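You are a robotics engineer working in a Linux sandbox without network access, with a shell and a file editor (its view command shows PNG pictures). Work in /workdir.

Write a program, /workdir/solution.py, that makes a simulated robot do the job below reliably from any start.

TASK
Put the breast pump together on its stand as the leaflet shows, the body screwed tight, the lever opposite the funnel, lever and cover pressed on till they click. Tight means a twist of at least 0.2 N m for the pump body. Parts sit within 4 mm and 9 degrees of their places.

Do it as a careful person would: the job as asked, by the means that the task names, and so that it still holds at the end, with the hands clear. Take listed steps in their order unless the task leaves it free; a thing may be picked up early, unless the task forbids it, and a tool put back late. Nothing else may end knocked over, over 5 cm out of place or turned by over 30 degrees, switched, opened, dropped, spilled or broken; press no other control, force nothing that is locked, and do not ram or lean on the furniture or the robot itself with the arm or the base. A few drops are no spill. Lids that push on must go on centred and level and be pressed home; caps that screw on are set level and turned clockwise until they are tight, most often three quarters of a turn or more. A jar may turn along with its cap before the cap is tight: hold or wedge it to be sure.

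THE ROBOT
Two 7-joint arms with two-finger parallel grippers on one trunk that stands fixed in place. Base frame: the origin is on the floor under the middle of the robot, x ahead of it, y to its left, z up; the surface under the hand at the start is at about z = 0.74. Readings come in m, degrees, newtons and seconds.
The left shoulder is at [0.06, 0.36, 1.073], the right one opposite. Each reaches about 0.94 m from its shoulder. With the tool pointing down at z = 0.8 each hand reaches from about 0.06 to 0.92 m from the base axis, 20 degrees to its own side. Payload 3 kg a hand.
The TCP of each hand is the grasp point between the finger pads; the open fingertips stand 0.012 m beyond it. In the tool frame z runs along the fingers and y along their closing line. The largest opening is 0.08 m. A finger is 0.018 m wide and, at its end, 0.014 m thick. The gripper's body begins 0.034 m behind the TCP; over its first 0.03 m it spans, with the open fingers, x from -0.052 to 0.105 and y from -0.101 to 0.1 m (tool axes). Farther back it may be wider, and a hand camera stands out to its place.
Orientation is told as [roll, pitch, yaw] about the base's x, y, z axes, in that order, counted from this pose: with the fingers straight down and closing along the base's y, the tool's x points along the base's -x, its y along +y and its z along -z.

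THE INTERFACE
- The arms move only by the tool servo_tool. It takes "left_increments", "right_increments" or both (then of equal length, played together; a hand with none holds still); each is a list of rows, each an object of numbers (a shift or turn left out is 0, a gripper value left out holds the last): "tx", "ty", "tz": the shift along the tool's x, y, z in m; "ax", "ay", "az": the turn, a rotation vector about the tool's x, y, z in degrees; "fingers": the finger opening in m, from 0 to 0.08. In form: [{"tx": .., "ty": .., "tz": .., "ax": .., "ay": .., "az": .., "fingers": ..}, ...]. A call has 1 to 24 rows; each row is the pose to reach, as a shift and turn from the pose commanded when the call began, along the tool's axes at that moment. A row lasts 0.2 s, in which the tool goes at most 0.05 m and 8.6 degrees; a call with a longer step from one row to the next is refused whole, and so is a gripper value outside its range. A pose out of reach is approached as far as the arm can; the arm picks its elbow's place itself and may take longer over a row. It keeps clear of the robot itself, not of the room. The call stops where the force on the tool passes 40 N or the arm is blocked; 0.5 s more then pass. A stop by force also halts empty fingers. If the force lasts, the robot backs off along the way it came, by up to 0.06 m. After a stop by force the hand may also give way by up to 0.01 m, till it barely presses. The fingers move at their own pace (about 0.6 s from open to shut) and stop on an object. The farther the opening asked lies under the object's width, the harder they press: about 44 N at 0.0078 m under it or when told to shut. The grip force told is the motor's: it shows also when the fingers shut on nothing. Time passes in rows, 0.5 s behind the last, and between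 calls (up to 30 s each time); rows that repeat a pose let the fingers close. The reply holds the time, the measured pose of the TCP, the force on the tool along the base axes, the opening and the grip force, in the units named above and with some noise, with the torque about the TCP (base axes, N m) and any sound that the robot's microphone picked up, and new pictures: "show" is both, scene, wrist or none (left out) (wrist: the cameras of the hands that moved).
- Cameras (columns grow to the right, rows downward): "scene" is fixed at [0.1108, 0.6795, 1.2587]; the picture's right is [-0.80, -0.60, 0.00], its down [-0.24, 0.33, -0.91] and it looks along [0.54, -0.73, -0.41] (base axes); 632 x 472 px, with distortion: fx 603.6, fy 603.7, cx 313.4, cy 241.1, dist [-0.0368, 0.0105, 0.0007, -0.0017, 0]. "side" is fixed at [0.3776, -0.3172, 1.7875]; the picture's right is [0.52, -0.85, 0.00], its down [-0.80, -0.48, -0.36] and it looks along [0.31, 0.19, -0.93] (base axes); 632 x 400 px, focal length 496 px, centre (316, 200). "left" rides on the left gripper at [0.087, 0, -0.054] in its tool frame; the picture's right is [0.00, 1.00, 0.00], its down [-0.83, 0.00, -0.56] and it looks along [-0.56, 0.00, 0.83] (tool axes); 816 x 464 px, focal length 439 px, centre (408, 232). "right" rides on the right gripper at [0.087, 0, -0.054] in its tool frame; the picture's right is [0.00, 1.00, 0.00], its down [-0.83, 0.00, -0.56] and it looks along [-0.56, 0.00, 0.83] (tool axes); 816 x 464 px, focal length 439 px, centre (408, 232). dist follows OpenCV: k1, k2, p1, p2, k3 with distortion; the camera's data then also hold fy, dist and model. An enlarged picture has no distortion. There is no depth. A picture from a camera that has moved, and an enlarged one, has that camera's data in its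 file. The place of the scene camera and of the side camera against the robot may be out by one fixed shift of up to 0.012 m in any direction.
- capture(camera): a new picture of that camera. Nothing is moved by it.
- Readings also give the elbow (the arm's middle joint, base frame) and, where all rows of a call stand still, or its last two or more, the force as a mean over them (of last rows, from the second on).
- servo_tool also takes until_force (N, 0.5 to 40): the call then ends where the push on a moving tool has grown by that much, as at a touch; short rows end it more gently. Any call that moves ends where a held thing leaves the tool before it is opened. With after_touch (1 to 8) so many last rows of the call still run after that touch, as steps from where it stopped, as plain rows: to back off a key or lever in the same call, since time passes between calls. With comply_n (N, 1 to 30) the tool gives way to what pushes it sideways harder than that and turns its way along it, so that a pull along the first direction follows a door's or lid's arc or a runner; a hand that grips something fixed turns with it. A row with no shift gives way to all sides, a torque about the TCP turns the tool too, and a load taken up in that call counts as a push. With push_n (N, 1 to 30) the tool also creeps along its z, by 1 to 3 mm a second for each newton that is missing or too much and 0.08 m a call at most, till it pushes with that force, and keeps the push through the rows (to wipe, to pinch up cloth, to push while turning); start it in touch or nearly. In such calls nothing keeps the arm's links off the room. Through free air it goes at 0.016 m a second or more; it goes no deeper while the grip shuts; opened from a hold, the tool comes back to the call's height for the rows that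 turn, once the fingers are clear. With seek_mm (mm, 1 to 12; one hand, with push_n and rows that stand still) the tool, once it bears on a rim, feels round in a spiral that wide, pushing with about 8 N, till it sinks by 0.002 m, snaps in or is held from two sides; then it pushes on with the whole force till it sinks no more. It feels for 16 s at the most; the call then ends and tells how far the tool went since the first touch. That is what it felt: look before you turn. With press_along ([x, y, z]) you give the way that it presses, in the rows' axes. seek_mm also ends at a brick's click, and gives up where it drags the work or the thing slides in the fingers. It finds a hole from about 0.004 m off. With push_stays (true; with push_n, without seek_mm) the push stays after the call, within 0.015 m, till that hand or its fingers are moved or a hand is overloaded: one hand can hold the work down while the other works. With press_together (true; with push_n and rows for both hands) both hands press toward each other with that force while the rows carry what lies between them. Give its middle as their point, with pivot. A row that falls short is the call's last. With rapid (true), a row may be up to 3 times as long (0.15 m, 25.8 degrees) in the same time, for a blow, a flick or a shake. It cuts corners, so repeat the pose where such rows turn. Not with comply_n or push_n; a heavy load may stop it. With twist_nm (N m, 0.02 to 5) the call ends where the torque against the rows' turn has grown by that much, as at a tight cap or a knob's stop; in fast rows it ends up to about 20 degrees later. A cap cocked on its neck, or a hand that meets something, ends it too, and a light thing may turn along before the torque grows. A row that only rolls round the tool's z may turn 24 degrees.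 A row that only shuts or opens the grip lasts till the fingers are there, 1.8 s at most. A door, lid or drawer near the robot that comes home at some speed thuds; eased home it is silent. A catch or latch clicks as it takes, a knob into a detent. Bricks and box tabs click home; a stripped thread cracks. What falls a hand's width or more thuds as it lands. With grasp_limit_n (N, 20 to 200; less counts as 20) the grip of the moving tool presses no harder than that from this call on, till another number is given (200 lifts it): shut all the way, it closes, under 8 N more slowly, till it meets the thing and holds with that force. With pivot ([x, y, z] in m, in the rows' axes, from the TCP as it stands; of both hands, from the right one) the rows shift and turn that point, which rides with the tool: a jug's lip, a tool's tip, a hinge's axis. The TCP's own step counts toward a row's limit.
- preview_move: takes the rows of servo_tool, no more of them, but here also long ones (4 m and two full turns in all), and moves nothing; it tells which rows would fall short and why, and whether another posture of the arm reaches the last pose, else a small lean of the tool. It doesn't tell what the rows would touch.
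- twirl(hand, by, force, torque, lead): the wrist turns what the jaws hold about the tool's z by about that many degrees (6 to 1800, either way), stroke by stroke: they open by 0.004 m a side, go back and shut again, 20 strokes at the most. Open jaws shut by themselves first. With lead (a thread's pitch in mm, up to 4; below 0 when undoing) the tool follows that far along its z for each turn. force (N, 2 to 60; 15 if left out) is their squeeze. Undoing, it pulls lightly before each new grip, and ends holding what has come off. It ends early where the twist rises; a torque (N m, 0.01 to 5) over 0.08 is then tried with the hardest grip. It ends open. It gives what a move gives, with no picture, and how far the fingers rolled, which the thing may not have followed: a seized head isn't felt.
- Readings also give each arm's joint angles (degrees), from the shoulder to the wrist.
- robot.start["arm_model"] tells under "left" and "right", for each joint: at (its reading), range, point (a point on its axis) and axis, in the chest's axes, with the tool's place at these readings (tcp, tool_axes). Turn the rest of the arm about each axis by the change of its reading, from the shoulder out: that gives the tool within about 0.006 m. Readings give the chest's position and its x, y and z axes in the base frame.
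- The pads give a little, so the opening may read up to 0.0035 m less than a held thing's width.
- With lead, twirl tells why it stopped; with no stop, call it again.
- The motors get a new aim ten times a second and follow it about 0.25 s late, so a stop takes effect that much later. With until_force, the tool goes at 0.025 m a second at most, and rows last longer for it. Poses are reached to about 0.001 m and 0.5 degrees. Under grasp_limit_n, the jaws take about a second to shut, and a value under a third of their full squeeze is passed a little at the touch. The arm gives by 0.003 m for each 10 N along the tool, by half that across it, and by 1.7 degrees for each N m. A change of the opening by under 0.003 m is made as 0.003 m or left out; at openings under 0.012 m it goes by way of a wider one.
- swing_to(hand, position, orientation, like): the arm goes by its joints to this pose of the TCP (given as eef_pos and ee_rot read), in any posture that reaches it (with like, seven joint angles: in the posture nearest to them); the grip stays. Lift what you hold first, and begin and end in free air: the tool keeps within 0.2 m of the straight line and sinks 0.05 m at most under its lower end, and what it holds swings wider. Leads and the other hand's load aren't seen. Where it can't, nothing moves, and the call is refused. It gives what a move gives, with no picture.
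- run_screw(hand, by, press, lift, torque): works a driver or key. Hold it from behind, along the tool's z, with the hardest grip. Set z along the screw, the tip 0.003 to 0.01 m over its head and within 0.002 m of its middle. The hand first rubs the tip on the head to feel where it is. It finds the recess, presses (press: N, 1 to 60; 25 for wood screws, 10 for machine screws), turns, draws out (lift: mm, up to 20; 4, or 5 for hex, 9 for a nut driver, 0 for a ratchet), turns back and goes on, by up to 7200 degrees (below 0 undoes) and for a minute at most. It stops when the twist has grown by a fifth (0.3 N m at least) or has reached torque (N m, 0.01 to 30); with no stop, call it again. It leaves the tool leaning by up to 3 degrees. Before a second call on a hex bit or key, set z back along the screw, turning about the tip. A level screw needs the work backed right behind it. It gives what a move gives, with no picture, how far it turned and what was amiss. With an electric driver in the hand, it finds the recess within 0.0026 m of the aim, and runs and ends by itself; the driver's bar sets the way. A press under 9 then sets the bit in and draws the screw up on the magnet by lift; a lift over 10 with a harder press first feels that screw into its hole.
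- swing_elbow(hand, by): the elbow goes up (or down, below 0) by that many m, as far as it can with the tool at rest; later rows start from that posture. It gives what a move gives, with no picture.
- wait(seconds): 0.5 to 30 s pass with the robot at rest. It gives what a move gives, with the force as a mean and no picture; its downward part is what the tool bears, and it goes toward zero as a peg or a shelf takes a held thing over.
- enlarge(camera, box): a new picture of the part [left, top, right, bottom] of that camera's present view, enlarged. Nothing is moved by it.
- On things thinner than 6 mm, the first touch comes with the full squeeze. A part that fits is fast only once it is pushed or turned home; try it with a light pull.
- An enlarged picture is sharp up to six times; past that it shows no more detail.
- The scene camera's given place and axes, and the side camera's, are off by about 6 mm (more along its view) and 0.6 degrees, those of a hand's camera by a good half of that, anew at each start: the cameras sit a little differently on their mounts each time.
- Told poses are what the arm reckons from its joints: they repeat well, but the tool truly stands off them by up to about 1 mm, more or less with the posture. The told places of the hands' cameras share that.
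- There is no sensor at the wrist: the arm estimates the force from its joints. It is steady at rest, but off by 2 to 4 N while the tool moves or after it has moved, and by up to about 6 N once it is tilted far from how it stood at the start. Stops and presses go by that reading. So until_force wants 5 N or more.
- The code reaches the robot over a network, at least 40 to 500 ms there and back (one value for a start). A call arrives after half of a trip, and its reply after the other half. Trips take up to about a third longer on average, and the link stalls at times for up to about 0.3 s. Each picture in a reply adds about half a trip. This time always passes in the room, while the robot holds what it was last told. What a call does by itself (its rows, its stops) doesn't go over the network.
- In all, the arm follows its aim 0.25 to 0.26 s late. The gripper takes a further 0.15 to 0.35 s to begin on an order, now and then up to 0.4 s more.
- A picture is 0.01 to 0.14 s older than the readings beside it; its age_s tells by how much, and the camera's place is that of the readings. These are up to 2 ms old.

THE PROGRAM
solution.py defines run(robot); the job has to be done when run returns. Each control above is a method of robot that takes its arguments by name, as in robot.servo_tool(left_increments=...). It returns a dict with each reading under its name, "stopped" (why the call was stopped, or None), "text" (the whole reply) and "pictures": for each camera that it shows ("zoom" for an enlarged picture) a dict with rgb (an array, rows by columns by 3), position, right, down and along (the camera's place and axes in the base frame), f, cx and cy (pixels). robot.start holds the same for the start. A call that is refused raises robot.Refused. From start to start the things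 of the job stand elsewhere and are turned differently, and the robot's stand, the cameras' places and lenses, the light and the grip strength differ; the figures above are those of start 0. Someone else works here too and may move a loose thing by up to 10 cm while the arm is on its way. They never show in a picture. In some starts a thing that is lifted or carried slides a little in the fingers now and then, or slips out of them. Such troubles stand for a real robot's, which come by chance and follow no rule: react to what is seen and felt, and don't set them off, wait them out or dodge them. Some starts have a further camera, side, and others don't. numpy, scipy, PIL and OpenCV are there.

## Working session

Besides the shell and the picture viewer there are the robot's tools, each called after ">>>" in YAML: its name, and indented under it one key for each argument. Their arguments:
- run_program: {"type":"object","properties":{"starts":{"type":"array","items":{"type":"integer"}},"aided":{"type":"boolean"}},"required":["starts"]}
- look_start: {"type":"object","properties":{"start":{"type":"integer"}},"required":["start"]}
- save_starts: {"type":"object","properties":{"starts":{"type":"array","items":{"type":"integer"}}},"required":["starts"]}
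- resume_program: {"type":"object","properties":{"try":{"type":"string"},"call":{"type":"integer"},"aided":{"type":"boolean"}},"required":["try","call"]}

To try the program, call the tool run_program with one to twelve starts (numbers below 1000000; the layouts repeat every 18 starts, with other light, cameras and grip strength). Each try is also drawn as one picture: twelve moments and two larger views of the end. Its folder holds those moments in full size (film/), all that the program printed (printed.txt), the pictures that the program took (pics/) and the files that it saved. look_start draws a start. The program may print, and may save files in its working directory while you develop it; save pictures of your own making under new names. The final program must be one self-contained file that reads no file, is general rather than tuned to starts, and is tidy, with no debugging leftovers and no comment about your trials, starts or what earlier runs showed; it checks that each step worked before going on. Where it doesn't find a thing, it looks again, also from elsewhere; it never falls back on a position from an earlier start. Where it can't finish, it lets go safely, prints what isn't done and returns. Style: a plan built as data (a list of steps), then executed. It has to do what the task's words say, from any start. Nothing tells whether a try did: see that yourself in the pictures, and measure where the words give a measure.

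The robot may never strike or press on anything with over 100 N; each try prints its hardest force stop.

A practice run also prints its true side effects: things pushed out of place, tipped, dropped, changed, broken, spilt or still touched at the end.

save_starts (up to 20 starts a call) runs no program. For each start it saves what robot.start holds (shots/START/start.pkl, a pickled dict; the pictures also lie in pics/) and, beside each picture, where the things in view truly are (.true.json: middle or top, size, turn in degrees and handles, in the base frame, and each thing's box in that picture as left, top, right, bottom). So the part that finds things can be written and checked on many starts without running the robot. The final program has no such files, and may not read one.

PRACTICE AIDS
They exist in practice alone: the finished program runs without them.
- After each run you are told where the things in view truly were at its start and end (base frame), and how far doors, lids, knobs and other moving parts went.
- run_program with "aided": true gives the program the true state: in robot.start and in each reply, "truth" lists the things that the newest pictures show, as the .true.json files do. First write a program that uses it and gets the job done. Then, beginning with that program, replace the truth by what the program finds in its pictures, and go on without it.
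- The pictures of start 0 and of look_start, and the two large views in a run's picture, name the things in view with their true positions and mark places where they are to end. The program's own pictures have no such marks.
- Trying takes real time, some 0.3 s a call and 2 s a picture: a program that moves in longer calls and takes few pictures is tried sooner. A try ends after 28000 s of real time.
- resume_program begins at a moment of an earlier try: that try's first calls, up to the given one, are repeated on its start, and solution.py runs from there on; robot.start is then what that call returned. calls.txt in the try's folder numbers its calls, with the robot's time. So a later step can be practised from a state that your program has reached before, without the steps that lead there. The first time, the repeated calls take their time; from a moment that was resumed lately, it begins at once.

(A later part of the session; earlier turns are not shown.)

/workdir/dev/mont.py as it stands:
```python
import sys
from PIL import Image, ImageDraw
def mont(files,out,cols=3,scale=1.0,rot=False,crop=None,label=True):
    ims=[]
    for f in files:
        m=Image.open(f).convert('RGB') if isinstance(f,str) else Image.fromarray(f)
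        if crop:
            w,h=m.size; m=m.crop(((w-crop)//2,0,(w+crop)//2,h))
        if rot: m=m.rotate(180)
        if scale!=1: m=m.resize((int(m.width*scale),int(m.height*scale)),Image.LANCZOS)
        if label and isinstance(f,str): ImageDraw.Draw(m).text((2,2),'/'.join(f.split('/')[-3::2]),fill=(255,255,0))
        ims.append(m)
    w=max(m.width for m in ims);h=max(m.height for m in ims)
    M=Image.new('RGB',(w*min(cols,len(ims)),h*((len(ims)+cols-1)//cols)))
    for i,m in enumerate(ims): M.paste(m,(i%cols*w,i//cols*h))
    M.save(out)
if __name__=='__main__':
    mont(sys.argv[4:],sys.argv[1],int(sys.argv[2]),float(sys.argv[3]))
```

```bash
cd /workdir && sed -n 1,260p src/i_job.py
```

```text
# ------------------------------------------------------------------ putting the parts together

def above(height):
    return frame(height * MM * Z)


@dataclass
class Seat:
    """Where a part belongs on another, in mm.

    The part travels `depth` once the two overlap, and is let go `short` of its place, the fingers opening to
    `release` at least. Fingertips that are `span` apart can press on its face at the height `top`. In its place
    it can lean by `play` degrees.
    """
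    onto: str
    place: np.ndarray
    depth: float
    top: float
    span: float = 0
    short: float = 0
    release: float = 0
    thread: float = 0
    play: float = 3.2
    clicks: bool = False
    keyed: bool = False
    slanted: bool = False


SEATS = {
    "bottle": Seat("stand", above(12), 34, 94, span=20),
    "valve": Seat("bottle", above(82), 12, 24),
    "body": Seat("bottle", above(81), 25, 80, span=26, short=6, thread=7, play=5.5),
    "diaphragm": Seat("body", above(64), 16, 24, span=26),
    "stem": Seat("diaphragm", above(4.3), 20, 45.7),
    "lever": Seat("body", above(70), 43, 22.8, span=20, release=74, clicks=True, keyed=True),
    "funnel": Seat("body", PORT @ above(-18), 18, 59, span=40, play=6.5, slanted=True),
    "cushion": Seat("funnel", above(14), 45, 44, span=36, short=7, slanted=True),
    "cover": Seat("funnel", above(53), 6, 24, clicks=True, slanted=True),
}
SAG = frame(np.array([1.3, 0, 19.1]) * MM) @ turn(Y, 5.5) @ above(-18)  # the funnel's play in the port
FLANKS = np.array([-95, 95])
PITCH, PORT_ASIDE = 3, 38
SIDE_RUN_UP = 0.135
LIGHT_PUSH, FIRM_PUSH, TIGHT = 6, 32, 0.45


def crowding(hand, postures, worker_joints):
    """The cost of the postures' nearness to the other arm."""
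    return 6 * np.exp(-hand.arm.gaps(postures, hand.other.cloud(worker_joints)) / 0.012)


class Assembly(Handling):
    def __init__(self, robot):
        self.fitter = None
        super().__init__(robot)

    def set_out(self, name):
        """Sets the stand where both hands can work on it."""
        if name not in self.things:
            raise Setback(f"the {name} isn't found")
        part = self.things[name]
        goal = self.free_spot(part)
        log("spot", goal[:3, 3], part.centre)
        if norm((goal - part.pose)[:3, 3]) > 5 * MM or part.pose[2, 2] < 0.99:
            hand, tool, joints = self.fetch(name, goal @ SPINS, self.hands)
            self.lay_down(hand, tool, joints)
            self.inspect(hand, part)
        if part.pose[2, 2] < 0.99:
            raise Setback(f"the {name} isn't upright")
        part.pose = frame(np.r_[part.centre[:2], TABLE])
        self.pump.append(name)

    # -------------------------------------------------------------- measuring at the pump

    def column(self, but=None):
        """What stands upright in the stand, from the top down and put back at its known height; or else the stand."""
        for thing in self.built(1)[::-1]:
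            thing.pose = frame((TABLE + SEATS["bottle"].place[2, 3] - self.things["bottle"].pose[2, 3]) * Z) @ thing.pose
        names = [name for name in self.pump[:0:-1] if name != but and not SEATS[name].slanted]
        return [self.things[name] for name in names or ["stand"]]

    def hanging(self, but=None):
        """The funnel with what is on it. It has play of its own."""
        return [self.things[name] for name in self.pump[:0:-1] if name != but and SEATS[name].slanted]

    def goal(self, name, out=0):
        return self.things[SEATS[name].onto].pose @ SEATS[name].place @ above(out)

    def home(self, name):
        """Where a part comes to rest once it is let go."""
        return self.goal(name) @ (SAG if name == "funnel" else above(SEATS[name].thread * (name not in self.pump)))

    def offset(self, name, place):
        """How far a part is above a place and beside it, in mm, and by how many degrees it is askew."""
        pose = inv(place) @ self.things[name].pose
        askew = norm(difference(np.eye(4), pose)[1]) if SEATS[name].keyed else angle(pose[:3, 2], Z)
        return np.array([pose[2, 3] / MM, norm(pose[:2, 3]) / MM, askew])

    def within(self, name, out, beside, askew):
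        return (np.abs(self.offset(name, self.home(name))) < (out, beside, askew)).all()

    def assume_home(self, name):
        part, home = self.things[name], self.home(name)
        part.pose = frame(home[:3, 3], (turn_onto(part.pose[:3, 2], home[:3, 2]) @ part.pose)[:3, :3])

    def locate_pump(self, views):
        """Fits the pump, as a whole, to the views. Returns its parts."""
        whole = self.hanging() + self.column()
        foot = whole[-1].pose
        spins = [turn(Z, spin, foot[:3, 3]) @ upright(foot) @ inv(foot) for spin in (OUTWARD if len(whole) > 2 else [0])]
        found = refit(whole, IN_STAND, views, self.things.values(), nudges(4 * MM) + spins[:5], 0.66)
        if found < 0.42:
            found = refit(whole, IN_STAND, views, self.things.values(), nudges(10 * MM) + spins[5:], 0.55)
        _S["found"] = [found]  # dev
        if found < 0.33:
            log("lost", found, shot(views, whole, self))
            raise Setback("the pump isn't where it was")
        return whole

    def glance(self, hand):
        """Finds the pump again from above, after the body has been turned."""
        if self.offset("body", self.goal("body"))[0] < 0:
            self.assume_home("body")
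        column = self.column()
        views = self.close_views([hand], np.vstack([thing.points for thing in column]))
        was = column[0].pose  # dev
        self.locate_pump(views)
        log("glance", _S.get("found"), (column[0].pose - was)[:3, 3] * 1000, difference(was, column[0].pose)[1], self.offset("body", self.goal("body")), shot(views, column, self))

    def measure(self, hands, focus):
        """Fits the first hand's load and the pump to close views from the hands."""
        part, points = hands[0].load, np.vstack([thing.points for thing in self.column() + self.hanging()])
        views = self.close_views(hands, np.vstack([part.points, points[norm(points - focus) < 0.07]]))
        top, hold = self.column()[0], hands[0].hold  # dev
        was = top.pose  # dev
        self.check_load(hands[0], views)
        fit([([part], LOOSE), (self.locate_pump(views), IN_STAND)], views, self.things.values(), 2 * MM, rounds=2)
        log("measure", _S["found"], "pump", (top.pose - was)[:3, 3] * 1000, difference(was, top.pose)[1], angle(self.column()[-1].pose[:3, 2], Z), "hold", (inv(hands[0].tool) @ part.pose - hold)[:3, 3] * 1000, shot(views, [part] + self.column() + self.hanging(), self))
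        hands[0].take_on(part)

    def locate_on_pump(self, name, views):
        """Fits the pump, and then a part at its seat, to the views. Returns the support for the part."""
        part, others = self.things[name], self.things.values()
        self.assume_home(name)
        self.locate_pump(views)
        groups = [([part], ON_SEAT), (self.column(name), IN_STAND)]
        if hanging := self.hanging(name):
            funnel = hanging[-1].pose
            sags = [turn_onto(funnel[:3, 2], place[:3, 2], funnel[:3, 3]) for place in (self.home("funnel"), self.goal("funnel"))]
            found = refit(hanging, ON_SEAT, views, others, [np.eye(4)] + sags)
            _S["found"] += [found, self.offset("funnel", self.home("funnel"))]  # dev
            groups.append((hanging, ON_SEAT))
        self.assume_home(name)
        astray = nudges(2.5 * MM) + [above(out) for out in (4, -4, 9)]
        astray += [turn(Z, spin) for spin in ([] if part.shape.round else OUTWARD[1:])]
        astray += [above(tilt / 2) @ turn(axis, tilt, part.shape.centre) for tilt in (14, 28) for axis in (X, Y, -X, -Y)]
        home = part.pose
        found = refit([part], ON_SEAT, views, others, home @ np.array(astray) @ inv(part.pose), 0.66)
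        if found < 0.5:
            tilts = [np.eye(4)] + [turn(spin[:3, 0], tilt) for tilt in (15, 35) for spin in SPINS[::8]]
            perched = [home @ above(out) @ tilt for tilt in tilts for out in np.arange(8, SEATS[name].depth + 9, 8)]
            found = refit([part], LOOSE, views, others, np.array([part.pose] + perched) @ inv(part.pose), 0.66)
        fit(groups, views, others, 2 * MM, rounds=2)
        return found

    def review(self, name, hand):
        """Measures how a part sits on the pump. While that looks odd, the other hand looks from further sides."""
        part, views = self.things[name], []
        self.assume_home(name)
        points = part.points
        shown = np.vstack([points, self.things[SEATS[name].onto].points])
        for _ in range(3):
            views = self.close_views(self.onlookers(hand, points, hand.joints[None], views), shown) + views[1:]
            found = self.locate_on_pump(name, views)
            log("review", name, found, _S["found"], self.offset(name, self.home(name)), share_of(["table", "white"], part, views[0], colour_labels(views[0])), shot(views, [part] + self.column() + self.hanging(), self))
            if found > 0.5 and self.within(name, 4, 2.8, 6.5):
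                break
        tru(self, name, SEATS[name].onto, "body", "bottle")  # dev
        pale = part.shape.colour != "white" and share_of(["table", "white"], part, views[0], colour_labels(views[0])) > 0.85
        if found < 0.3 or pale:
            raise self.lost(part, "isn't on the pump")

    def onlookers(self, hand, points, postures, earlier_views=()):
        hand.busy = True
        return [hand] + [hand.other] * self.watch(hand.other, points, postures, earlier_views)

    # -------------------------------------------------------------- fitting a part

    def insert(self, name):
        """Puts a part in its place. One that isn't seen on the table may be at its seat already."""
        self.things.setdefault(name, Thing(SHAPES[name], self.home(name)))
        seat, hands = SEATS[name], [self.fitter] if SEATS[name].slanted else self.hands
        if self.holder() or not self.within(name, 14, 7, 20):
            hand = self.put_in(name, hands)
        else:
            hand, tool, joints = self.pressing(name, hands)
            self.travel(hand, backed(tool, HOVER), joints, 0.08)
        for presses in range(4):
            self.review(name, hand)
            if self.is_home(name, presses):
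                self.pump.append(name)
                self.clicks = 0
                return
            if self.within(name, *((14, 7, 20) if presses < 2 else (5, 5, 11))):
                self.press(name, hand, FIRM_PUSH if seat.clicks else LIGHT_PUSH + 2)
            else:
                hand = self.put_in(name, hands)
        raise Setback(f"the {name} doesn't sit right")

    def is_home(self, name, presses):
        seat = SEATS[name]
        if seat.clicks:
            return self.clicks or (presses > 1 and self.within(name, 1.2, 2.5, 7))
        return self.within(name, *((3.3, 4, 7.5) if presses > 1 else (3 if seat.thread else 2.3, 2.8, seat.play)))

    def put_in(self, name, hands):
        """Fetches a part, lines it up with its seat, puts it in and lets go. Returns the hand that did it."""
        part, seat = self.things[name], SEATS[name]
        try:
            hand, tool, joints = self.fetch(name, self.goal(name, seat.short) @ SPINS[:1 if seat.keyed else None], hands)
        except Unreachable:
            if self.within(name, 25, 15, 45):
                del self.things[name]
            elif self.fitter and norm(part.centre - self.things["stand"].centre) < 0.16:
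                self.make_room(part)
            raise
        axis = self.goal(name)[:3, 2]
        line = np.array([frame((out - seat.short) * MM * axis) @ tool for out in (seat.depth + 18, 0, seat.depth + 50)])
        postures = hand.arm.solve(line, joints)[0]
        self.travel(hand, line[2], postures[2])
        if seat.slanted:
            self.back_up(hand, postures)
        hands = [hand] if seat.slanted else self.onlookers(hand, carry(self.goal(name, seat.depth / 2), part.shape.points), postures)
        hand.move(line[0])
        self.line_up(name, hands)

        def remaining():
            return self.offset(name, self.goal(name, seat.short))[0] * MM

        axis, unloaded, self.clicks = self.goal(name)[:3, 2], hand.force, 0
        hand.slide(frame(-remaining() * axis) @ hand.aim, 2.5 * MM, until_force=15)
        if not self.clicks:
            force, beyond = (FIRM_PUSH, 8 * MM) if seat.clicks else (LIGHT_PUSH, 3 * MM)
            self.push(hand, -axis, force, unloaded, remaining() + beyond)
        log("pushed", self.clicks, self.offset(name, self.goal(name, seat.short)))
        if not self.clicks:
            hand.slide(hand.tool, 3 * MM)
            self.measure(hands, part.centre)
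            log("seen", self.offset(name, self.goal(name, seat.short)))
            if remaining() > 6 * MM:
                hand.slide(frame((seat.depth + 10) * MM * axis) @ hand.aim, 5 * MM)
                raise Setback(f"the {name} caught on its way in")
        hand.let_go(opening=seat.release * MM)
        if seat.slanted:
            self.unbrace(hand.other)
        return hand

    def line_up(self, name, hands):
        """Brings the held part before its seat, till the pictures show it in line."""
        part, hand, out = self.things[name], hands[0], SEATS[name].depth + 7
```

```bash
cd /workdir && sed -n 260,490p src/i_job.py
```

```text
        part, hand, out = self.things[name], hands[0], SEATS[name].depth + 7
        for lap in range(5):
            self.measure(hands, self.goal(name, out)[:3, 3])
            goal = self.goal(name, out)
            if not SEATS[name].keyed:
                goal = frame(goal[:3, 3], (turn_onto(part.pose[:3, 2], goal[:3, 2]) @ part.pose)[:3, :3])
            log("line up", difference(part.pose, goal)[0] * 1000, difference(part.pose, goal)[1])
            settled = lap and close_to(part.pose, goal, 1.5, 2)
            if not close_to(part.pose, goal, 30, 15):
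                break
            hand.move(goal @ inv(part.pose) @ hand.aim, 6 * MM)
            if settled:
                return
        raise Setback(f"the {name} can't be lined up")

    def pressing(self, name, hands):
        """The hand, pose and posture before it that best put the fingertips just over a part."""
        seat, part = SEATS[name], self.things[name]
        proud = carry(inv(self.home(name)), part.points)[:, 2].max() / MM
        tools = self.home(name) @ SPINS @ grip_pose(max(proud, seat.top) + 4, 0, 0, 12)
        choices = []
        for hand in hands:
            joints, costs = self.appraise(hand, tools, seat.span * MM, np.zeros(len(tools)), self.cloud(part), 0)
            choices += zip(costs + np.abs(joints - hand.joints).max(1) / 100, itertools.repeat(hand), tools, joints)
        cost, *best = cheapest(choices)
        if not np.isfinite(cost):
            raise Setback(f"the {name} can't be reached")
        return best

    def press(self, name, hand, force):
        """Presses a part home with the fingertips."""
        seat, (hand, tool, joints) = SEATS[name], self.pressing(name, [hand])
        self.travel(hand, backed(tool, 0.04), joints, seat.span * MM)
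        if seat.slanted:
            self.back_up(hand, hand.arm.solve(tool[None], joints)[0])
        unloaded = hand.force
        hand.slide(tool, 5 * MM, until_force=15)
        self.push(hand, tool[:3, 2], force, unloaded, 0.022)
        hand.draw_back(HOVER)
        if seat.slanted:
            self.unbrace(hand.other)

    # -------------------------------------------------------------- holding the bottle and turning the body

    def side_holds(self, hand, bearings, cloud):
        """Poses that hold the bottle from the side, pointing along the bearings; their postures and costs."""
        waist = frame(spot(self.things["bottle"].pose, 60 * MM * Z))
        tools = np.array([waist @ grip_pose(0, around, -63, 8) for around in bearings])
        joints, costs = self.appraise(hand, tools, 0.07, np.zeros(len(tools)), cloud, 5 * MM, SIDE_RUN_UP)
        return tools, hand.arm.solve(tools, joints)[0], costs

    def brace(self, hand, bearings, worker_joints):
        bearings, asides = np.array([(around + aside, aside) for around in bearings for aside in range(-18, 19, 6)]).T
        tools, joints, costs = self.side_holds(hand, bearings, self.cloud(*self.built()))
        costs += (asides / 15) ** 2 + crowding(hand, joints, worker_joints)
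        cost, tool, joints = cheapest(zip(costs, tools, joints))
        log("brace", hand.name, bearings[np.argmin(costs)], asides[np.argmin(costs)], cost, hand.arm.gaps(joints[None], hand.other.cloud(worker_joints)) * 1000)
        if not np.isfinite(cost):
            raise Setback("there is no room to hold the bottle")
        hand.other.busy = True
        self.travel(hand, *hand.arm.behind(tool, joints, SIDE_RUN_UP), 0.07)
        self.close_on(hand, tool, 0.053, SHAPES["bottle"])
        hand.busy = True

    def back_up(self, hand, postures):
        """Has the other hand hold the bottle, with a finger behind it, while this one works on the port."""
        self.brace(hand.other, self.port_bearing() + FLANKS, postures)

    def unbrace(self, hand):
        hand.let_go(SIDE_RUN_UP, 0.071)

    def make_room(self, part):
        """Slides the pump away from a part that lies under it."""
        self.travel(self.fitter, self.rest(self.fitter))
        self.back_up(self.fitter, self.fitter.joints)
        holder, cloud = self.fitter.other, self.cloud(*self.built())
        points, obstacles = np.vstack([thing.points for thing in self.built()]), cKDTree(cloud)
        shifts = np.array([frame(0.06 * spin[:3, 0]) for spin in SPINS[::2]])
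        costs = [-100 * norm((carry(shift, points) - part.centre)[:, :2]).min()
                 if obstacles.query(carry(shift, points))[0].min() > 6 * MM else np.inf for shift in shifts]
        costs = self.appraise(holder, shifts @ holder.aim, 0.07, costs, cloud, 5 * MM, SIDE_RUN_UP)[1]
        cost, shift = cheapest(zip(costs, shifts))
        log("shift", cost, shift[:3, 3])
        if np.isfinite(cost):
            holder.move(shift @ holder.aim, 5 * MM)
            for thing in self.built():
                thing.pose = shift @ thing.pose
        self.unbrace(holder)

    def grip_ring(self, hand, way, arounds=(0, 180)):
        """Takes the body from above, so that the wrist has the most room to turn that way: 1 is clockwise."""
        body = self.things["body"]
        if hand.load:
            hand.let_go(0.05)
        grasps = np.array([grip_pose(66, around, 0, 3.5) for around in arounds])
        joints, costs = hand.arm.solve(backed(body.pose @ grasps, 0.05))
        reached = np.isfinite(costs) & (hand.arm.roll_room(joints, -way) > 4)
        k = np.argmax(np.where(reached, hand.arm.roll_room(joints, way), -1))
        self.travel(hand, backed(body.pose @ grasps[k], 0.05), joints[k], 0.064)
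        self.glance(hand)
        self.close_on(hand, upright(body.pose @ above(66)) @ above(-66) @ grasps[k], 0.05, body.shape)
        hand.take_on(body)

    def stroke(self, hand, degrees, lead=0, lean=0, step=12):
        """Rolls the hand clockwise. It sinks by `lean` mm at once, and by `lead` mm for each turn."""
        rolls = np.linspace(0, degrees, int(abs(degrees) / step) + 2)
        return hand.servo([above(-lean - lead * roll / 360) @ hand.aim @ turn(Z, roll) for roll in rolls])

    def turn_body(self, hand, degrees, **sinking):
        way = np.sign(degrees)
        while degrees * way > 3:
            if not hand.load or hand.arm.roll_room(hand.joints, way) < min(abs(degrees), 100):
                self.grip_ring(hand, way)
            part = way * np.clip(hand.arm.roll_room(hand.joints, way), 3, abs(degrees))
            self.stroke(hand, part, **sinking)
            log("stroke", part, hand.force, hand.torque, hand.joints)
            degrees -= part

    def port_bearing(self):
        return bearing(self.things["body"].pose[:3, 0])

    def screwing(self):
        """The hand that best holds the bottle while the other turns the body, and the bearing that it points along."""
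        centre, choices = frame(self.things["body"].pose[:3, 3]), []
        for holder in self.hands:
            holding, costs = self.side_holds(holder, AROUND, self.cloud(*self.built()))[1:]
            starts = np.array([centre @ grip_pose(66, around + PORT_ASIDE + 180, 0, 3.5) for around in AROUND])
            joints, awkward = holder.other.arm.solve(starts)
            costs += awkward + np.maximum(70 - holder.other.arm.roll_room(joints, 1), 0) / 10
            choices += [(costs[k] + crowding(holder, holding[[k]], joints[k])[0], holder, around)
                        for k, around in enumerate(AROUND)]
        return cheapest(choices)[1:]

    def screw(self, name):
        """Runs the body down its thread, then holds the bottle and twists, till it has proved tight twice in a row.

        The bottle may turn along while it isn't held, and the grippers leave each other little room while it is.
        """
        holder, around = self.screwing()
        hand, firm = holder.other, 0
        least = max(self.offset(name, self.goal(name))[0] + 0.5, 1) * 360 / PITCH
        log("screw", 0, holder.name, around, least)
        for _ in range(12):
            self.travel(holder, self.rest(holder))
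            self.turn_body(hand, least + (self.port_bearing() - least - around - PORT_ASIDE) % 360, lead=PITCH, lean=2)
            self.grip_ring(hand, 1, [180])
            self.brace(holder, [around], hand.joints)
            firm, least = firm + 1 if self.tighten(hand, holder) else 0, 120
            self.unbrace(holder)
            hand.let_go(0.05)
            if firm == 2:
                break
        self.review(name, hand)
        if firm < 2 or not self.within(name, 2.5, 3.5, 5):
            raise Setback(f"the {name} hasn't gone down its thread")

    def tighten(self, hand, holder):
        """Turns on in short strokes. Tells whether the arms, at rest, bore a firm twist after two of them."""
        unloaded, firm = hand.torque - holder.torque, 0
        for _ in range(8):
            if self.stroke(hand, 7.5, PITCH, step=4) or holder.width < holder.girth - 8 * MM:
                break
            firm += (hand.torque - holder.torque - unloaded)[2] / 2 > TIGHT
            log("tighten", firm, 0, (hand.torque - holder.torque - unloaded)[2] / 2, hand.torque[2], holder.torque[2], hand.force, holder.width * 1000)
            tru(self, "body", "bottle")  # dev
            if firm == 2:
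                return True
        return False

    def face(self, name):
        """Turns the pump in its stand so that one hand can work on the port while the other holds the bottle."""
        body, choices = self.things[name], []
        cloud = self.cloud(*(thing for part, thing in self.things.items() if part not in (*FIXTURES, "cushion", "cover")))
        for hand in self.hands:
            holding, costs = self.side_holds(hand.other, AROUND, cloud)[1:]
            far = sum(not np.isfinite(self.taking(hand, part, grasps_of(part).seating)[1].min())
                      for part, seat in SEATS.items() if seat.slanted and part in self.things)
            for k, side in itertools.product(np.flatnonzero(np.isfinite(costs)), FLANKS):
                port = frame(body.pose[:3, 3]) @ turn(Z, AROUND[k] + side) @ PORT
                tools = np.array([port @ grip_pose(50, around, 0, 0) for around in AROUND[::3]])
                joints, awkward = hand.arm.solve(tools)
                drawn, more = hand.arm.solve(backed(tools, 0.1), joints)
                cost = costs[k] + np.sort(awkward + more)[1] / 2 + 3 * far
                cost += crowding(hand.other, holding[[k]], np.vstack([joints, drawn]))[0]
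                choices.append((cost, hand, AROUND[k] + side))
                _S.setdefault("face", []).append((cost, hand.name, wrap(AROUND[k] + side), side, costs[k], np.sort(awkward + more)[1] / 2, far))  # dev
        cost, self.fitter, around = cheapest(choices)
        log("face", cost, self.fitter.name, around, self.port_bearing())
        hand = min(self.hands, key=lambda hand: norm(hand.tool[:3, 3] - body.centre))
        self.travel(hand.other, self.rest(hand.other))
        self.turn_body(hand, wrap(self.port_bearing() - around))
        if hand.load:
            hand.let_go()
            self.glance(hand)

    def straighten(self, name):
        """Presses on the pump from above if the work on the port has left it leaning in its stand."""
        if angle(self.things["bottle"].pose[:3, 2], Z) > 1.8:
            hand = self.pressing("lever", self.hands)[0]
            self.press("lever", hand, LIGHT_PUSH + 6)
            self.review(name, hand)

    # -------------------------------------------------------------- after a setback, and at the end

    def step_back(self):
        """Lets go of the pump and draws both hands back. A part that is carried stays in its hand."""
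        for hand in sorted(self.hands, key=lambda hand: hand.load is not None):
            hand.slide(hand.tool, 5 * MM)
            if hand.girth and (hand.load is None or hand.load in self.built()):
                hand.let_go(0.12, 0.07)
            else:
                hand.draw_back(0.06)

    def get_ready(self, setbacks):
        """After a setback, finds everything anew; but a part that is still in the hand first gets another try."""
        for hand in self.hands:
            hand.busy = False
        if setbacks:
            self.step_back()
        if not self.things or (setbacks and not (self.holder() and setbacks % 2)):
            if self.holder():
                self.put_aside(self.holder())
            self.survey()

    def clear_away(self):
        if self.holder():
            self.put_aside(self.holder())
        for hand in self.hands:
            self.travel(hand, self.rest(hand))
```

```bash
cd /workdir && cat dev/sum.sh dev/rg.sh dev/see.py; grep -n "SETBACK\|changed\|survey" runs/048_start87/printed.txt | cut -c1-600 | head -20; ls runs/048_start87 | head -40
```

```text
#!/bin/bash
for d in $(ls -d /workdir/runs/$1_start* | sort -t t -k3 -n); do echo "== $(basename $d) $(grep -c STEP $d/log.txt) $(tail -1 $d/log.txt)"; grep -B${2:-0} "SETBACK\|Error" $d/log.txt | cut -c1-200 | head -${3:-8}; done
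#!/bin/bash
# rg.sh try from to [width]
awk -v a=$2 -v b=$3 '/^#/{n=substr($1,2)+0} n>=a&&n<=b' /workdir/runs/$1/log.txt | grep -v ' find (' | cut -c1-${4:-170}
import sys,os,cv2,numpy as np,glob
from mont import mont
ims=[]
for a in sys.argv[1:]:
    t,ns=a.split(':')
    for n in ns.split(','):
        f=f'runs/{t}/v{int(n):03d}.jpg' if n.isdigit() else sorted(glob.glob(f'runs/{t}/{n}'))[-1]
        im=cv2.imread(f)[...,::-1]
        for k in range(0,im.shape[1],816):
            m=np.ascontiguousarray(im[:,k:k+816]);cv2.putText(m,f'{t} {n}',(5,22),0,.7,(255,255,0),2);ims.append(m)
mont(ims,'tmp/a.png',3 if len(ims)>4 else 2,.62 if len(ims)>4 else .8)
calls.txt
film
film.png
log.txt
pics
printed.txt
solution.py
states.pkl
v044.jpg
v050.jpg
v060.jpg
v066.jpg
v072.jpg
v079.jpg
v082.jpg
v090.jpg
v097.jpg
v102.jpg
v108.jpg
v116.jpg
v119.jpg
v126.jpg
v131.jpg
v136.jpg
v142.jpg
v149.jpg
v157.jpg
v164.jpg
v167.jpg
v174.jpg
v179.jpg
v185.jpg
v197.jpg
v209.jpg
v221.jpg
v233.jpg
v245.jpg
v281.jpg
v295.jpg
v319.jpg
```

```bash
cd /workdir && grep -n "SETBACK\|changed\|survey" runs/048_start87/log.txt | cut -c1-700 | head -12; rm -f tmp/a.png; python3 dev/see.py 048_start87:419,464
```

```text
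5:#40 38s survey leaflet(945 23 874 0) block(610 225 751 0) stand(686 -54 764 0) post(689 -320 788 0) cover(772 335 752 0) cushion(709 205 762 0) lever(826 -339 760 93) body(736 96 760 89) stem(691 -179 763 0) valve(506 -80 752 0) diaphragm(461 -14 752 0) bottle(500 -259 787 0) funnel(488 101 770 0) (([-0 -0 -0] [0.28 -0.21 -0.12]) ([-0 0 0] [0.15 -0.33 0.26]))
181:#419 572s changed v419.jpg
182:#419 572s SETBACK the post has been moved
187:#461 621s survey leaflet(945 23 873 0) block(610 225 751 0) post(690 -320 787 0) stand(648 -39 763 0) bottle(648 -39 799 0) valve(647 -40 845 0) body(631 -45 873 0) diaphragm(648 -39 908 0) stem(692 -179 763 0) cover(772 335 752 0) cushion(710 205 762 0) lever(826 -339 760 92) funnel(488 101 770 0) (([-0 -0 -0] [0.28 -0.21 -0.12]) ([-0 0 0] [0.15 -0.33 0.26]))
190:#464 647s changed v464.jpg
191:#464 647s SETBACK the post has been moved
196:#506 695s survey leaflet(945 23 873 0) block(610 225 751 0) post(690 -320 787 0) stand(648 -39 763 0) bottle(648 -39 799 0) valve(647 -40 845 0) body(631 -45 873 0) diaphragm(648 -39 908 0) cover(772 335 752 0) cushion(710 205 762 0) stem(692 -179 763 0) lever(826 -339 760 93) funnel(488 101 770 0) (([-0 -0 -0] [0.28 -0.21 -0.12]) ([-0 0 0] [0.15 -0.33 0.26]))
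199:#509 721s changed v509.jpg
200:#509 721s SETBACK the post has been moved
205:#551 769s survey leaflet(945 23 873 0) block(610 225 751 0) post(690 -320 787 0) stand(648 -39 763 0) bottle(648 -39 799 0) valve(647 -40 845 0) body(631 -45 873 0) diaphragm(648 -39 908 0) cover(772 335 752 0) cushion(710 205 762 0) stem(692 -179 763 0) lever(826 -339 760 93) funnel(488 101 770 0) (([-0 -0 -0] [0.28 -0.21 -0.12]) ([-0 0 0] [0.15 -0.33 0.26]))
208:#554 795s changed v554.jpg
209:#554 795s SETBACK the post has been moved
```

View /workdir/tmp/a.png

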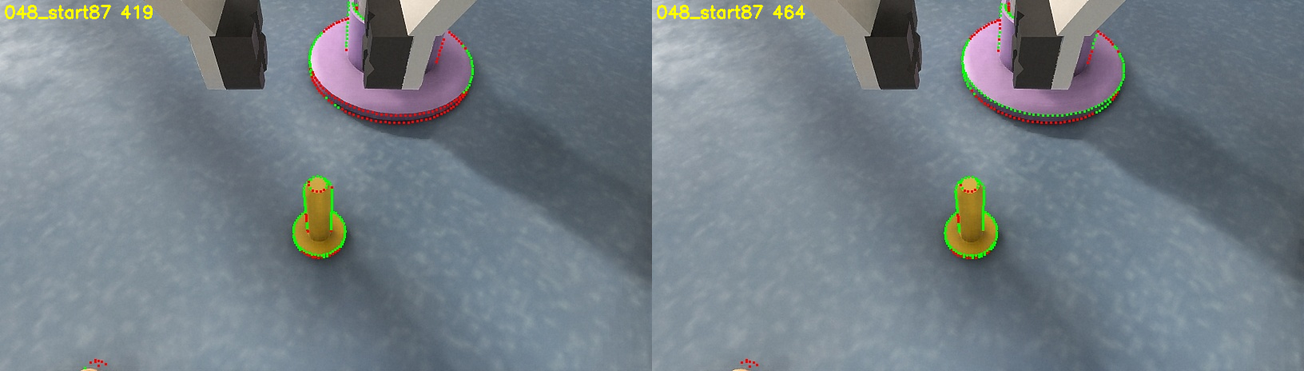

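```bash
cd /workdir && ls runs/048_start87/pics | wc -l; ls runs/048_start87/pics | tail -12; sed -n 415,421p runs/048_start87/calls.txt | cut -c1-200; cat dev/util.py; cat dev/tail.py; cat dev/build.py
```

```text
394
766_right.json
766_right.png
769_left.json
769_left.png
772_right.json
772_right.png
775_left.json
775_left.png
778_right.json
778_right.png
782_right.json
782_right.png
415 565.6 s capture
416 569.3 s swing_to
417 570.2 s servo_tool
418 571.6 s servo_tool
419 571.6 s capture
420 572.5 s servo_tool
421 573.6 s servo_tool
import sys,glob,pickle,types,json,time
sys.path.insert(0,'/workdir/dev')
from mont import mont
import rect
def source(pat='[a-y]_*.py'): return ''.join(open(f).read() for f in sorted(glob.glob('/workdir/src/'+pat)))
open('/workdir/tmp/sol.py','w').write(source()+'\nLOG=[]\ndef log(*a): LOG.append(a)\n'); sys.path.insert(0,'/workdir/tmp')
import sol
from sol import *
np.set_printoptions(precision=2,suppress=True,linewidth=200)
HANDS=('left','right')
def short(n): return n.split()[-1]
def truth(s): return {short(k):v for k,v in rect.truth(s%18).items()}
def draw(view,things,others=(),up=1,crop=None):
    im=cv2.resize(np.ascontiguousarray(view.picture['rgb']),None,fx=up,fy=up,interpolation=cv2.INTER_CUBIC)
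    P=[]
    for t in things:
        tr=Trace(t,view,list(things)+list(others),2*MM)
        if not len(tr.local): continue
        for p,s in zip(tr.pixels,tr.support()):
            q=((p+.5)*up-.5).round().astype(int); im[q[1]:q[1]+2,q[0]:q[0]+2]=(0,255,0) if s>.4 else (255,0,0);P.append(q)
    if crop and P:
        c=(np.min(P,0)+np.max(P,0))/2; h=max(np.ptp(P,axis=0).max()*1.15,40)
        im=cv2.resize(cv2.getRectSubPix(im,(int(h),int(h)),tuple(map(float,c))),(crop,crop),interpolation=cv2.INTER_AREA if h>crop else cv2.INTER_CUBIC)
    return im
def true_poses(n,t):
    sh=SHAPES[n]; c=np.array(t['centre'])
    if t['tilt']<3:
        yaw=t['yaw']+(180 if n=='body' else 90)
        T=turn(Z,yaw); p=c-spot(T,sh.centre); p[2]=t['foot_top_z'][0]; return [frame(p)@T]
    out=[]
    for r in sh.rests:
        if abs(angle(r[:3,2],Z)-t['tilt'])<8:
            for flip in ((180,) if n=='body' else (0,180)):
                T=turn(Z,t['yaw']+flip-bearing(r[:3,0]))@r; out.append(frame([c[0],c[1],TABLE])@T)
    return out
def tool_of(r,h): return frame(r[h+'_eef_pos'],Rotation.from_euler('xyz',r[h+'_ee_rot'],degrees=True).as_matrix()@np.diag([-1.,1,-1]))
def load9(s):
    out=pickle.load(open(f'runs/009_start{s}/survey.pkl','rb'));Zs,F=pickle.load(open(f'runs/009_start{s}/zooms.pkl','rb'))
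    for z in Zs+F: z[-1]['rgb']=cv2.imdecode(z[-1]['rgb'],1)
    return out,Zs,F
def loadb(s):
    P,M,N=pickle.load(open('tmp/bundle.pkl','rb'))[s]
    out,Zs,F=load9(s); cams={h:Camera(M[h]) for h in HANDS}
    th={n:Thing(SHAPES[n],p) for n,p in P.items()}
    zv=[(short(n),View(p,cams[h],fingers(tool_of(out[k],h),.08))) for k,h,n,p in Zs]
    for (n,v),g in zip(zv,N): v.nudge=g
    wide=[View(out[k]['pictures'][h],cams[h],fingers(tool_of(out[k],h),.08)) for k in range(1,5) for h in HANDS]
    return th,zv,wide,cams,out,F
def world(s):
    T=truth(s); W={n:Thing(SHAPES[n],true_poses(n,t)[0]) for n,t in T.items()}
    if 'leaflet' not in W: W['leaflet']=Thing(SHAPES['leaflet'],frame((.97,.1,TABLE)))
    return W
def replay(t):
    """call number -> picture dict, and the states"""
    st,S=pickle.load(open(f'runs/{t}/states.pkl','rb'))
    calls=[l.split() for l in open(f'runs/{t}/calls.txt') if l[0].isdigit()]
    ns=[int(c[0]) for c in calls if c[3] in('enlarge','capture')]
    fs=[f for f in sorted(glob.glob(f'runs/{t}/pics/*.png'),key=lambda f:int(f.split('/')[-1].split('_')[0])) if '/000_' not in f]
    return dict(zip(ns[-len(fs):],fs)),S,st
def view_at(R,n,play=FIXED):
    P,S,st=R; d=json.load(open(P[n][:-3]+'json')); d['rgb']=cv2.imread(P[n])[...,::-1].copy(); s=S[n-1]
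    k=int(np.argmin([norm(spot(h['aim'],np.array([.087,0,-.054]))-d['position']) for h in s['hands']]))
    h,o=s['hands'][k],s['hands'][1-k]
    return View(d,Camera(h['mount']),fingers(h.get('tool',h['aim']),h.get('width',.035))+gripper(o.get('tool',o['aim']),o.get('width',.035)),play)
def things_at(R,n): return {k:Thing(SHAPES[k],p) for k,p in R[1][n]['things'].items()}
def bench_at(t,n):
    st,S=pickle.load(open(f'runs/{t}/states.pkl','rb')); s=S[n]
    for h in HANDS: st['pictures'][h]['rgb']=np.zeros((464,816,3),np.uint8)
    j=Assembly(types.SimpleNamespace(start=st,Refused=KeyError))
    j.things={k:Thing(SHAPES[k],p) for k,p in s['things'].items()}; j.pump=s['pump']
    j.fitter=j.hands[s['extra']['fitter']=='right']
    top=np.zeros(CELLS[::-1]); top[50:520,50:300]=1; j.table_top=ndimage.distance_transform_edt(top)*CELL
    for h,d in zip(j.hands,s['hands']):
        h.aim,h.camera.mount,h.hold,h.busy,h.tool,h.width,h.joints=(d[k] for k in('aim','mount','hold','busy','tool','width','joints'))
        h.girth=d.get('girth',0); h.load=j.things[d['load'][0]] if d['load'] else None
    return j


# ---- dev harness
import pickle, time, traceback, base64, zlib, os
np.set_printoptions(precision=2, suppress=True, linewidth=250, legacy='1.25')
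_S = dict(n=0, done=0, clock=0, shots=0, t0=time.time(), job=None, states={})
_f = open('log.txt', 'w')
def _fmt(x):
    if isinstance(x, (float, np.floating)) or (isinstance(x, np.ndarray) and x.ndim == 0): return '%.3g' % x
    if isinstance(x, (list, tuple)): return '(' + ' '.join(map(_fmt, x)) + ')'
    if isinstance(x, np.ndarray): return '[' + ' '.join('%g' % round(v, 1 if abs(x).max() > 1.5 else 2) for v in x.ravel()) + ']'
    if isinstance(x, dict): return ' '.join(k + _fmt(v) for k, v in x.items())
    return str(x)
def log(*a): print('#%d %.0fs' % (_S['n'], _S['clock']), *map(_fmt, a), file=_f, flush=True)
def shot(views, things, job):
    ims = []
    for v in views:
        im = np.array(v.picture['rgb'])
        for t in things:
            tr = Trace(t, v, list(job.things.values()), 2 * MM)
            if len(tr.local):
                for p, s in zip(tr.pixels.round().astype(int), tr.support()): im[p[1]-1:p[1]+2, p[0]-1:p[0]+2] = (0, 255, 0) if s > .4 else (255, 0, 0)
        ims.append(cv2.resize(im, (816, 464))[::-1, ::-1])
    name = 'v%03d.jpg' % _S['n']; cv2.imwrite(name, np.hstack(ims)[..., ::-1]); return name
def _state(j):
    return dict(things={n: t.pose for n, t in j.things.items()}, pump=list(j.pump), extra=dict(done=_S['done'], fitter=j.fitter and j.fitter.name, clicks=j.clicks),
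                hands=[dict(aim=h.aim, tool=h.tool, width=h.width, joints=h.joints, mount=h.camera.mount, hold=h.hold, busy=h.busy, girth=h.girth, load=[n for n, t in j.things.items() if t is h.load]) for h in j.hands])
class _Robot:
    def __init__(s, r): s.r = r; s.Refused = r.Refused; s.start = r.start
    def __getattr__(s, k):
        def f(**a):
            if _S['job']: _S['states'][_S['n']] = _state(_S['job'])
            _S['n'] += 1; r = getattr(s.r, k)(**a); _S['clock'] = r.get('clock', _S['clock']); _S['last'] = r
            ex = [l for l in r['text'].split('\n') if l and not l.startswith(('left_', 'right_', 'chest', 'clock', 'left j', 'right j', 'stops so'))]
            if k not in ('enlarge', 'capture') and (ex or r['stopped']): log('TEXT', k, ' / '.join(ex)[:400])
            return r
        return f
_init = Bench.__init__
def _new(self, robot):
    _init(self, robot); _S['job'] = self
    if RESUME:
        st = RESUME['state']; self.things = {n: Thing(SHAPES[n], p) for n, p in st['things'].items()}; self.pump = st['pump']
        _S['done'] = st['extra']['done']; self.fitter = self.hands[st['extra']['fitter'] == 'right']; self.clicks = st['extra'].get('clicks', 0)
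        top = np.zeros(CELLS[::-1]); top[50:520, 50:300] = 1; self.table_top = ndimage.distance_transform_edt(top) * CELL
        for h, d in zip(self.hands, st['hands']):
            h.aim, h.camera.mount, h.hold, h.busy = d['aim'], d['mount'], d['hold'], d['busy']
            h.girth = d.get('girth', 0); h.load = self.things[d['load'][0]] if d['load'] else None
        self.call('wait', seconds=0.5)
Bench.__init__ = _new
_run = run
def run(robot):
    r = _Robot(robot); _S['aided'] = 'truth' in robot.start
    if RESUME:
        r.start = RESUME['start']; _S['n'] = RESUME['n']
        for h in ('left', 'right'): r.start['pictures'][h]['rgb'] = np.zeros((464, 816, 3), np.uint8)
    try: (EXPERIMENT or _run)(r)
    except BaseException: log(traceback.format_exc()); print(traceback.format_exc().split('\n')[-2])
    if _S['job']: _S['states'][_S['n']] = _state(_S['job'])
    st = {k: v for k, v in r.start.items() if k not in ('pictures', 'truth', 'text')}
    st['pictures'] = {h: {k: v for k, v in r.start['pictures'][h].items() if k != 'rgb'} for h in ('left', 'right')}
    pickle.dump((st, _S['states']), open('states.pkl', 'wb')); log('END real', time.time() - _S['t0'], 'cpu', time.process_time())
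RESUME = None
EXPERIMENT = None
def tru(job, *names, cam='scene'):
    if not _S.get('aided'): return
    T = job.call('capture', camera=cam).get('truth')
    if T:
        T = T if isinstance(T, dict) else {t['name']: t for t in T}
        log('TRUTH', *[(k.split()[-1], np.array(t['centre']) * 1000, t.get('yaw'), t.get('tilt')) for k, t in T.items() if k.split()[-1] in names])
    return T
"""build.py [-r try call] [-e experiment.py] | final"""
import sys,glob,pickle,base64,zlib,re
src=''.join(open(f).read() for f in sorted(glob.glob('/workdir/src/[a-z]_*.py'))); a=sys.argv[1:]
if a==['final']:
    src=''.join(l for l in src.splitlines(True) if not re.match(r'\s*log\(',l) and not l.rstrip().endswith('# dev'))
else:
    src+=open('/workdir/dev/tail.py').read()
    if '-r' in a:
        t,n=a[a.index('-r')+1],int(a[a.index('-r')+2]); st,S=pickle.load(open(f'/workdir/runs/{t}/states.pkl','rb'))
        src+='RESUME = pickle.loads(zlib.decompress(base64.b64decode(%r)))\n'%base64.b64encode(zlib.compress(pickle.dumps(dict(start=st,state=S[n],n=n))))
    if '-e' in a: src+=open(a[a.index('-e')+1]).read()
compile(src,'s','exec'); open('/workdir/solution.py','w').write(src); print(len(src.splitlines()),'lines')
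```

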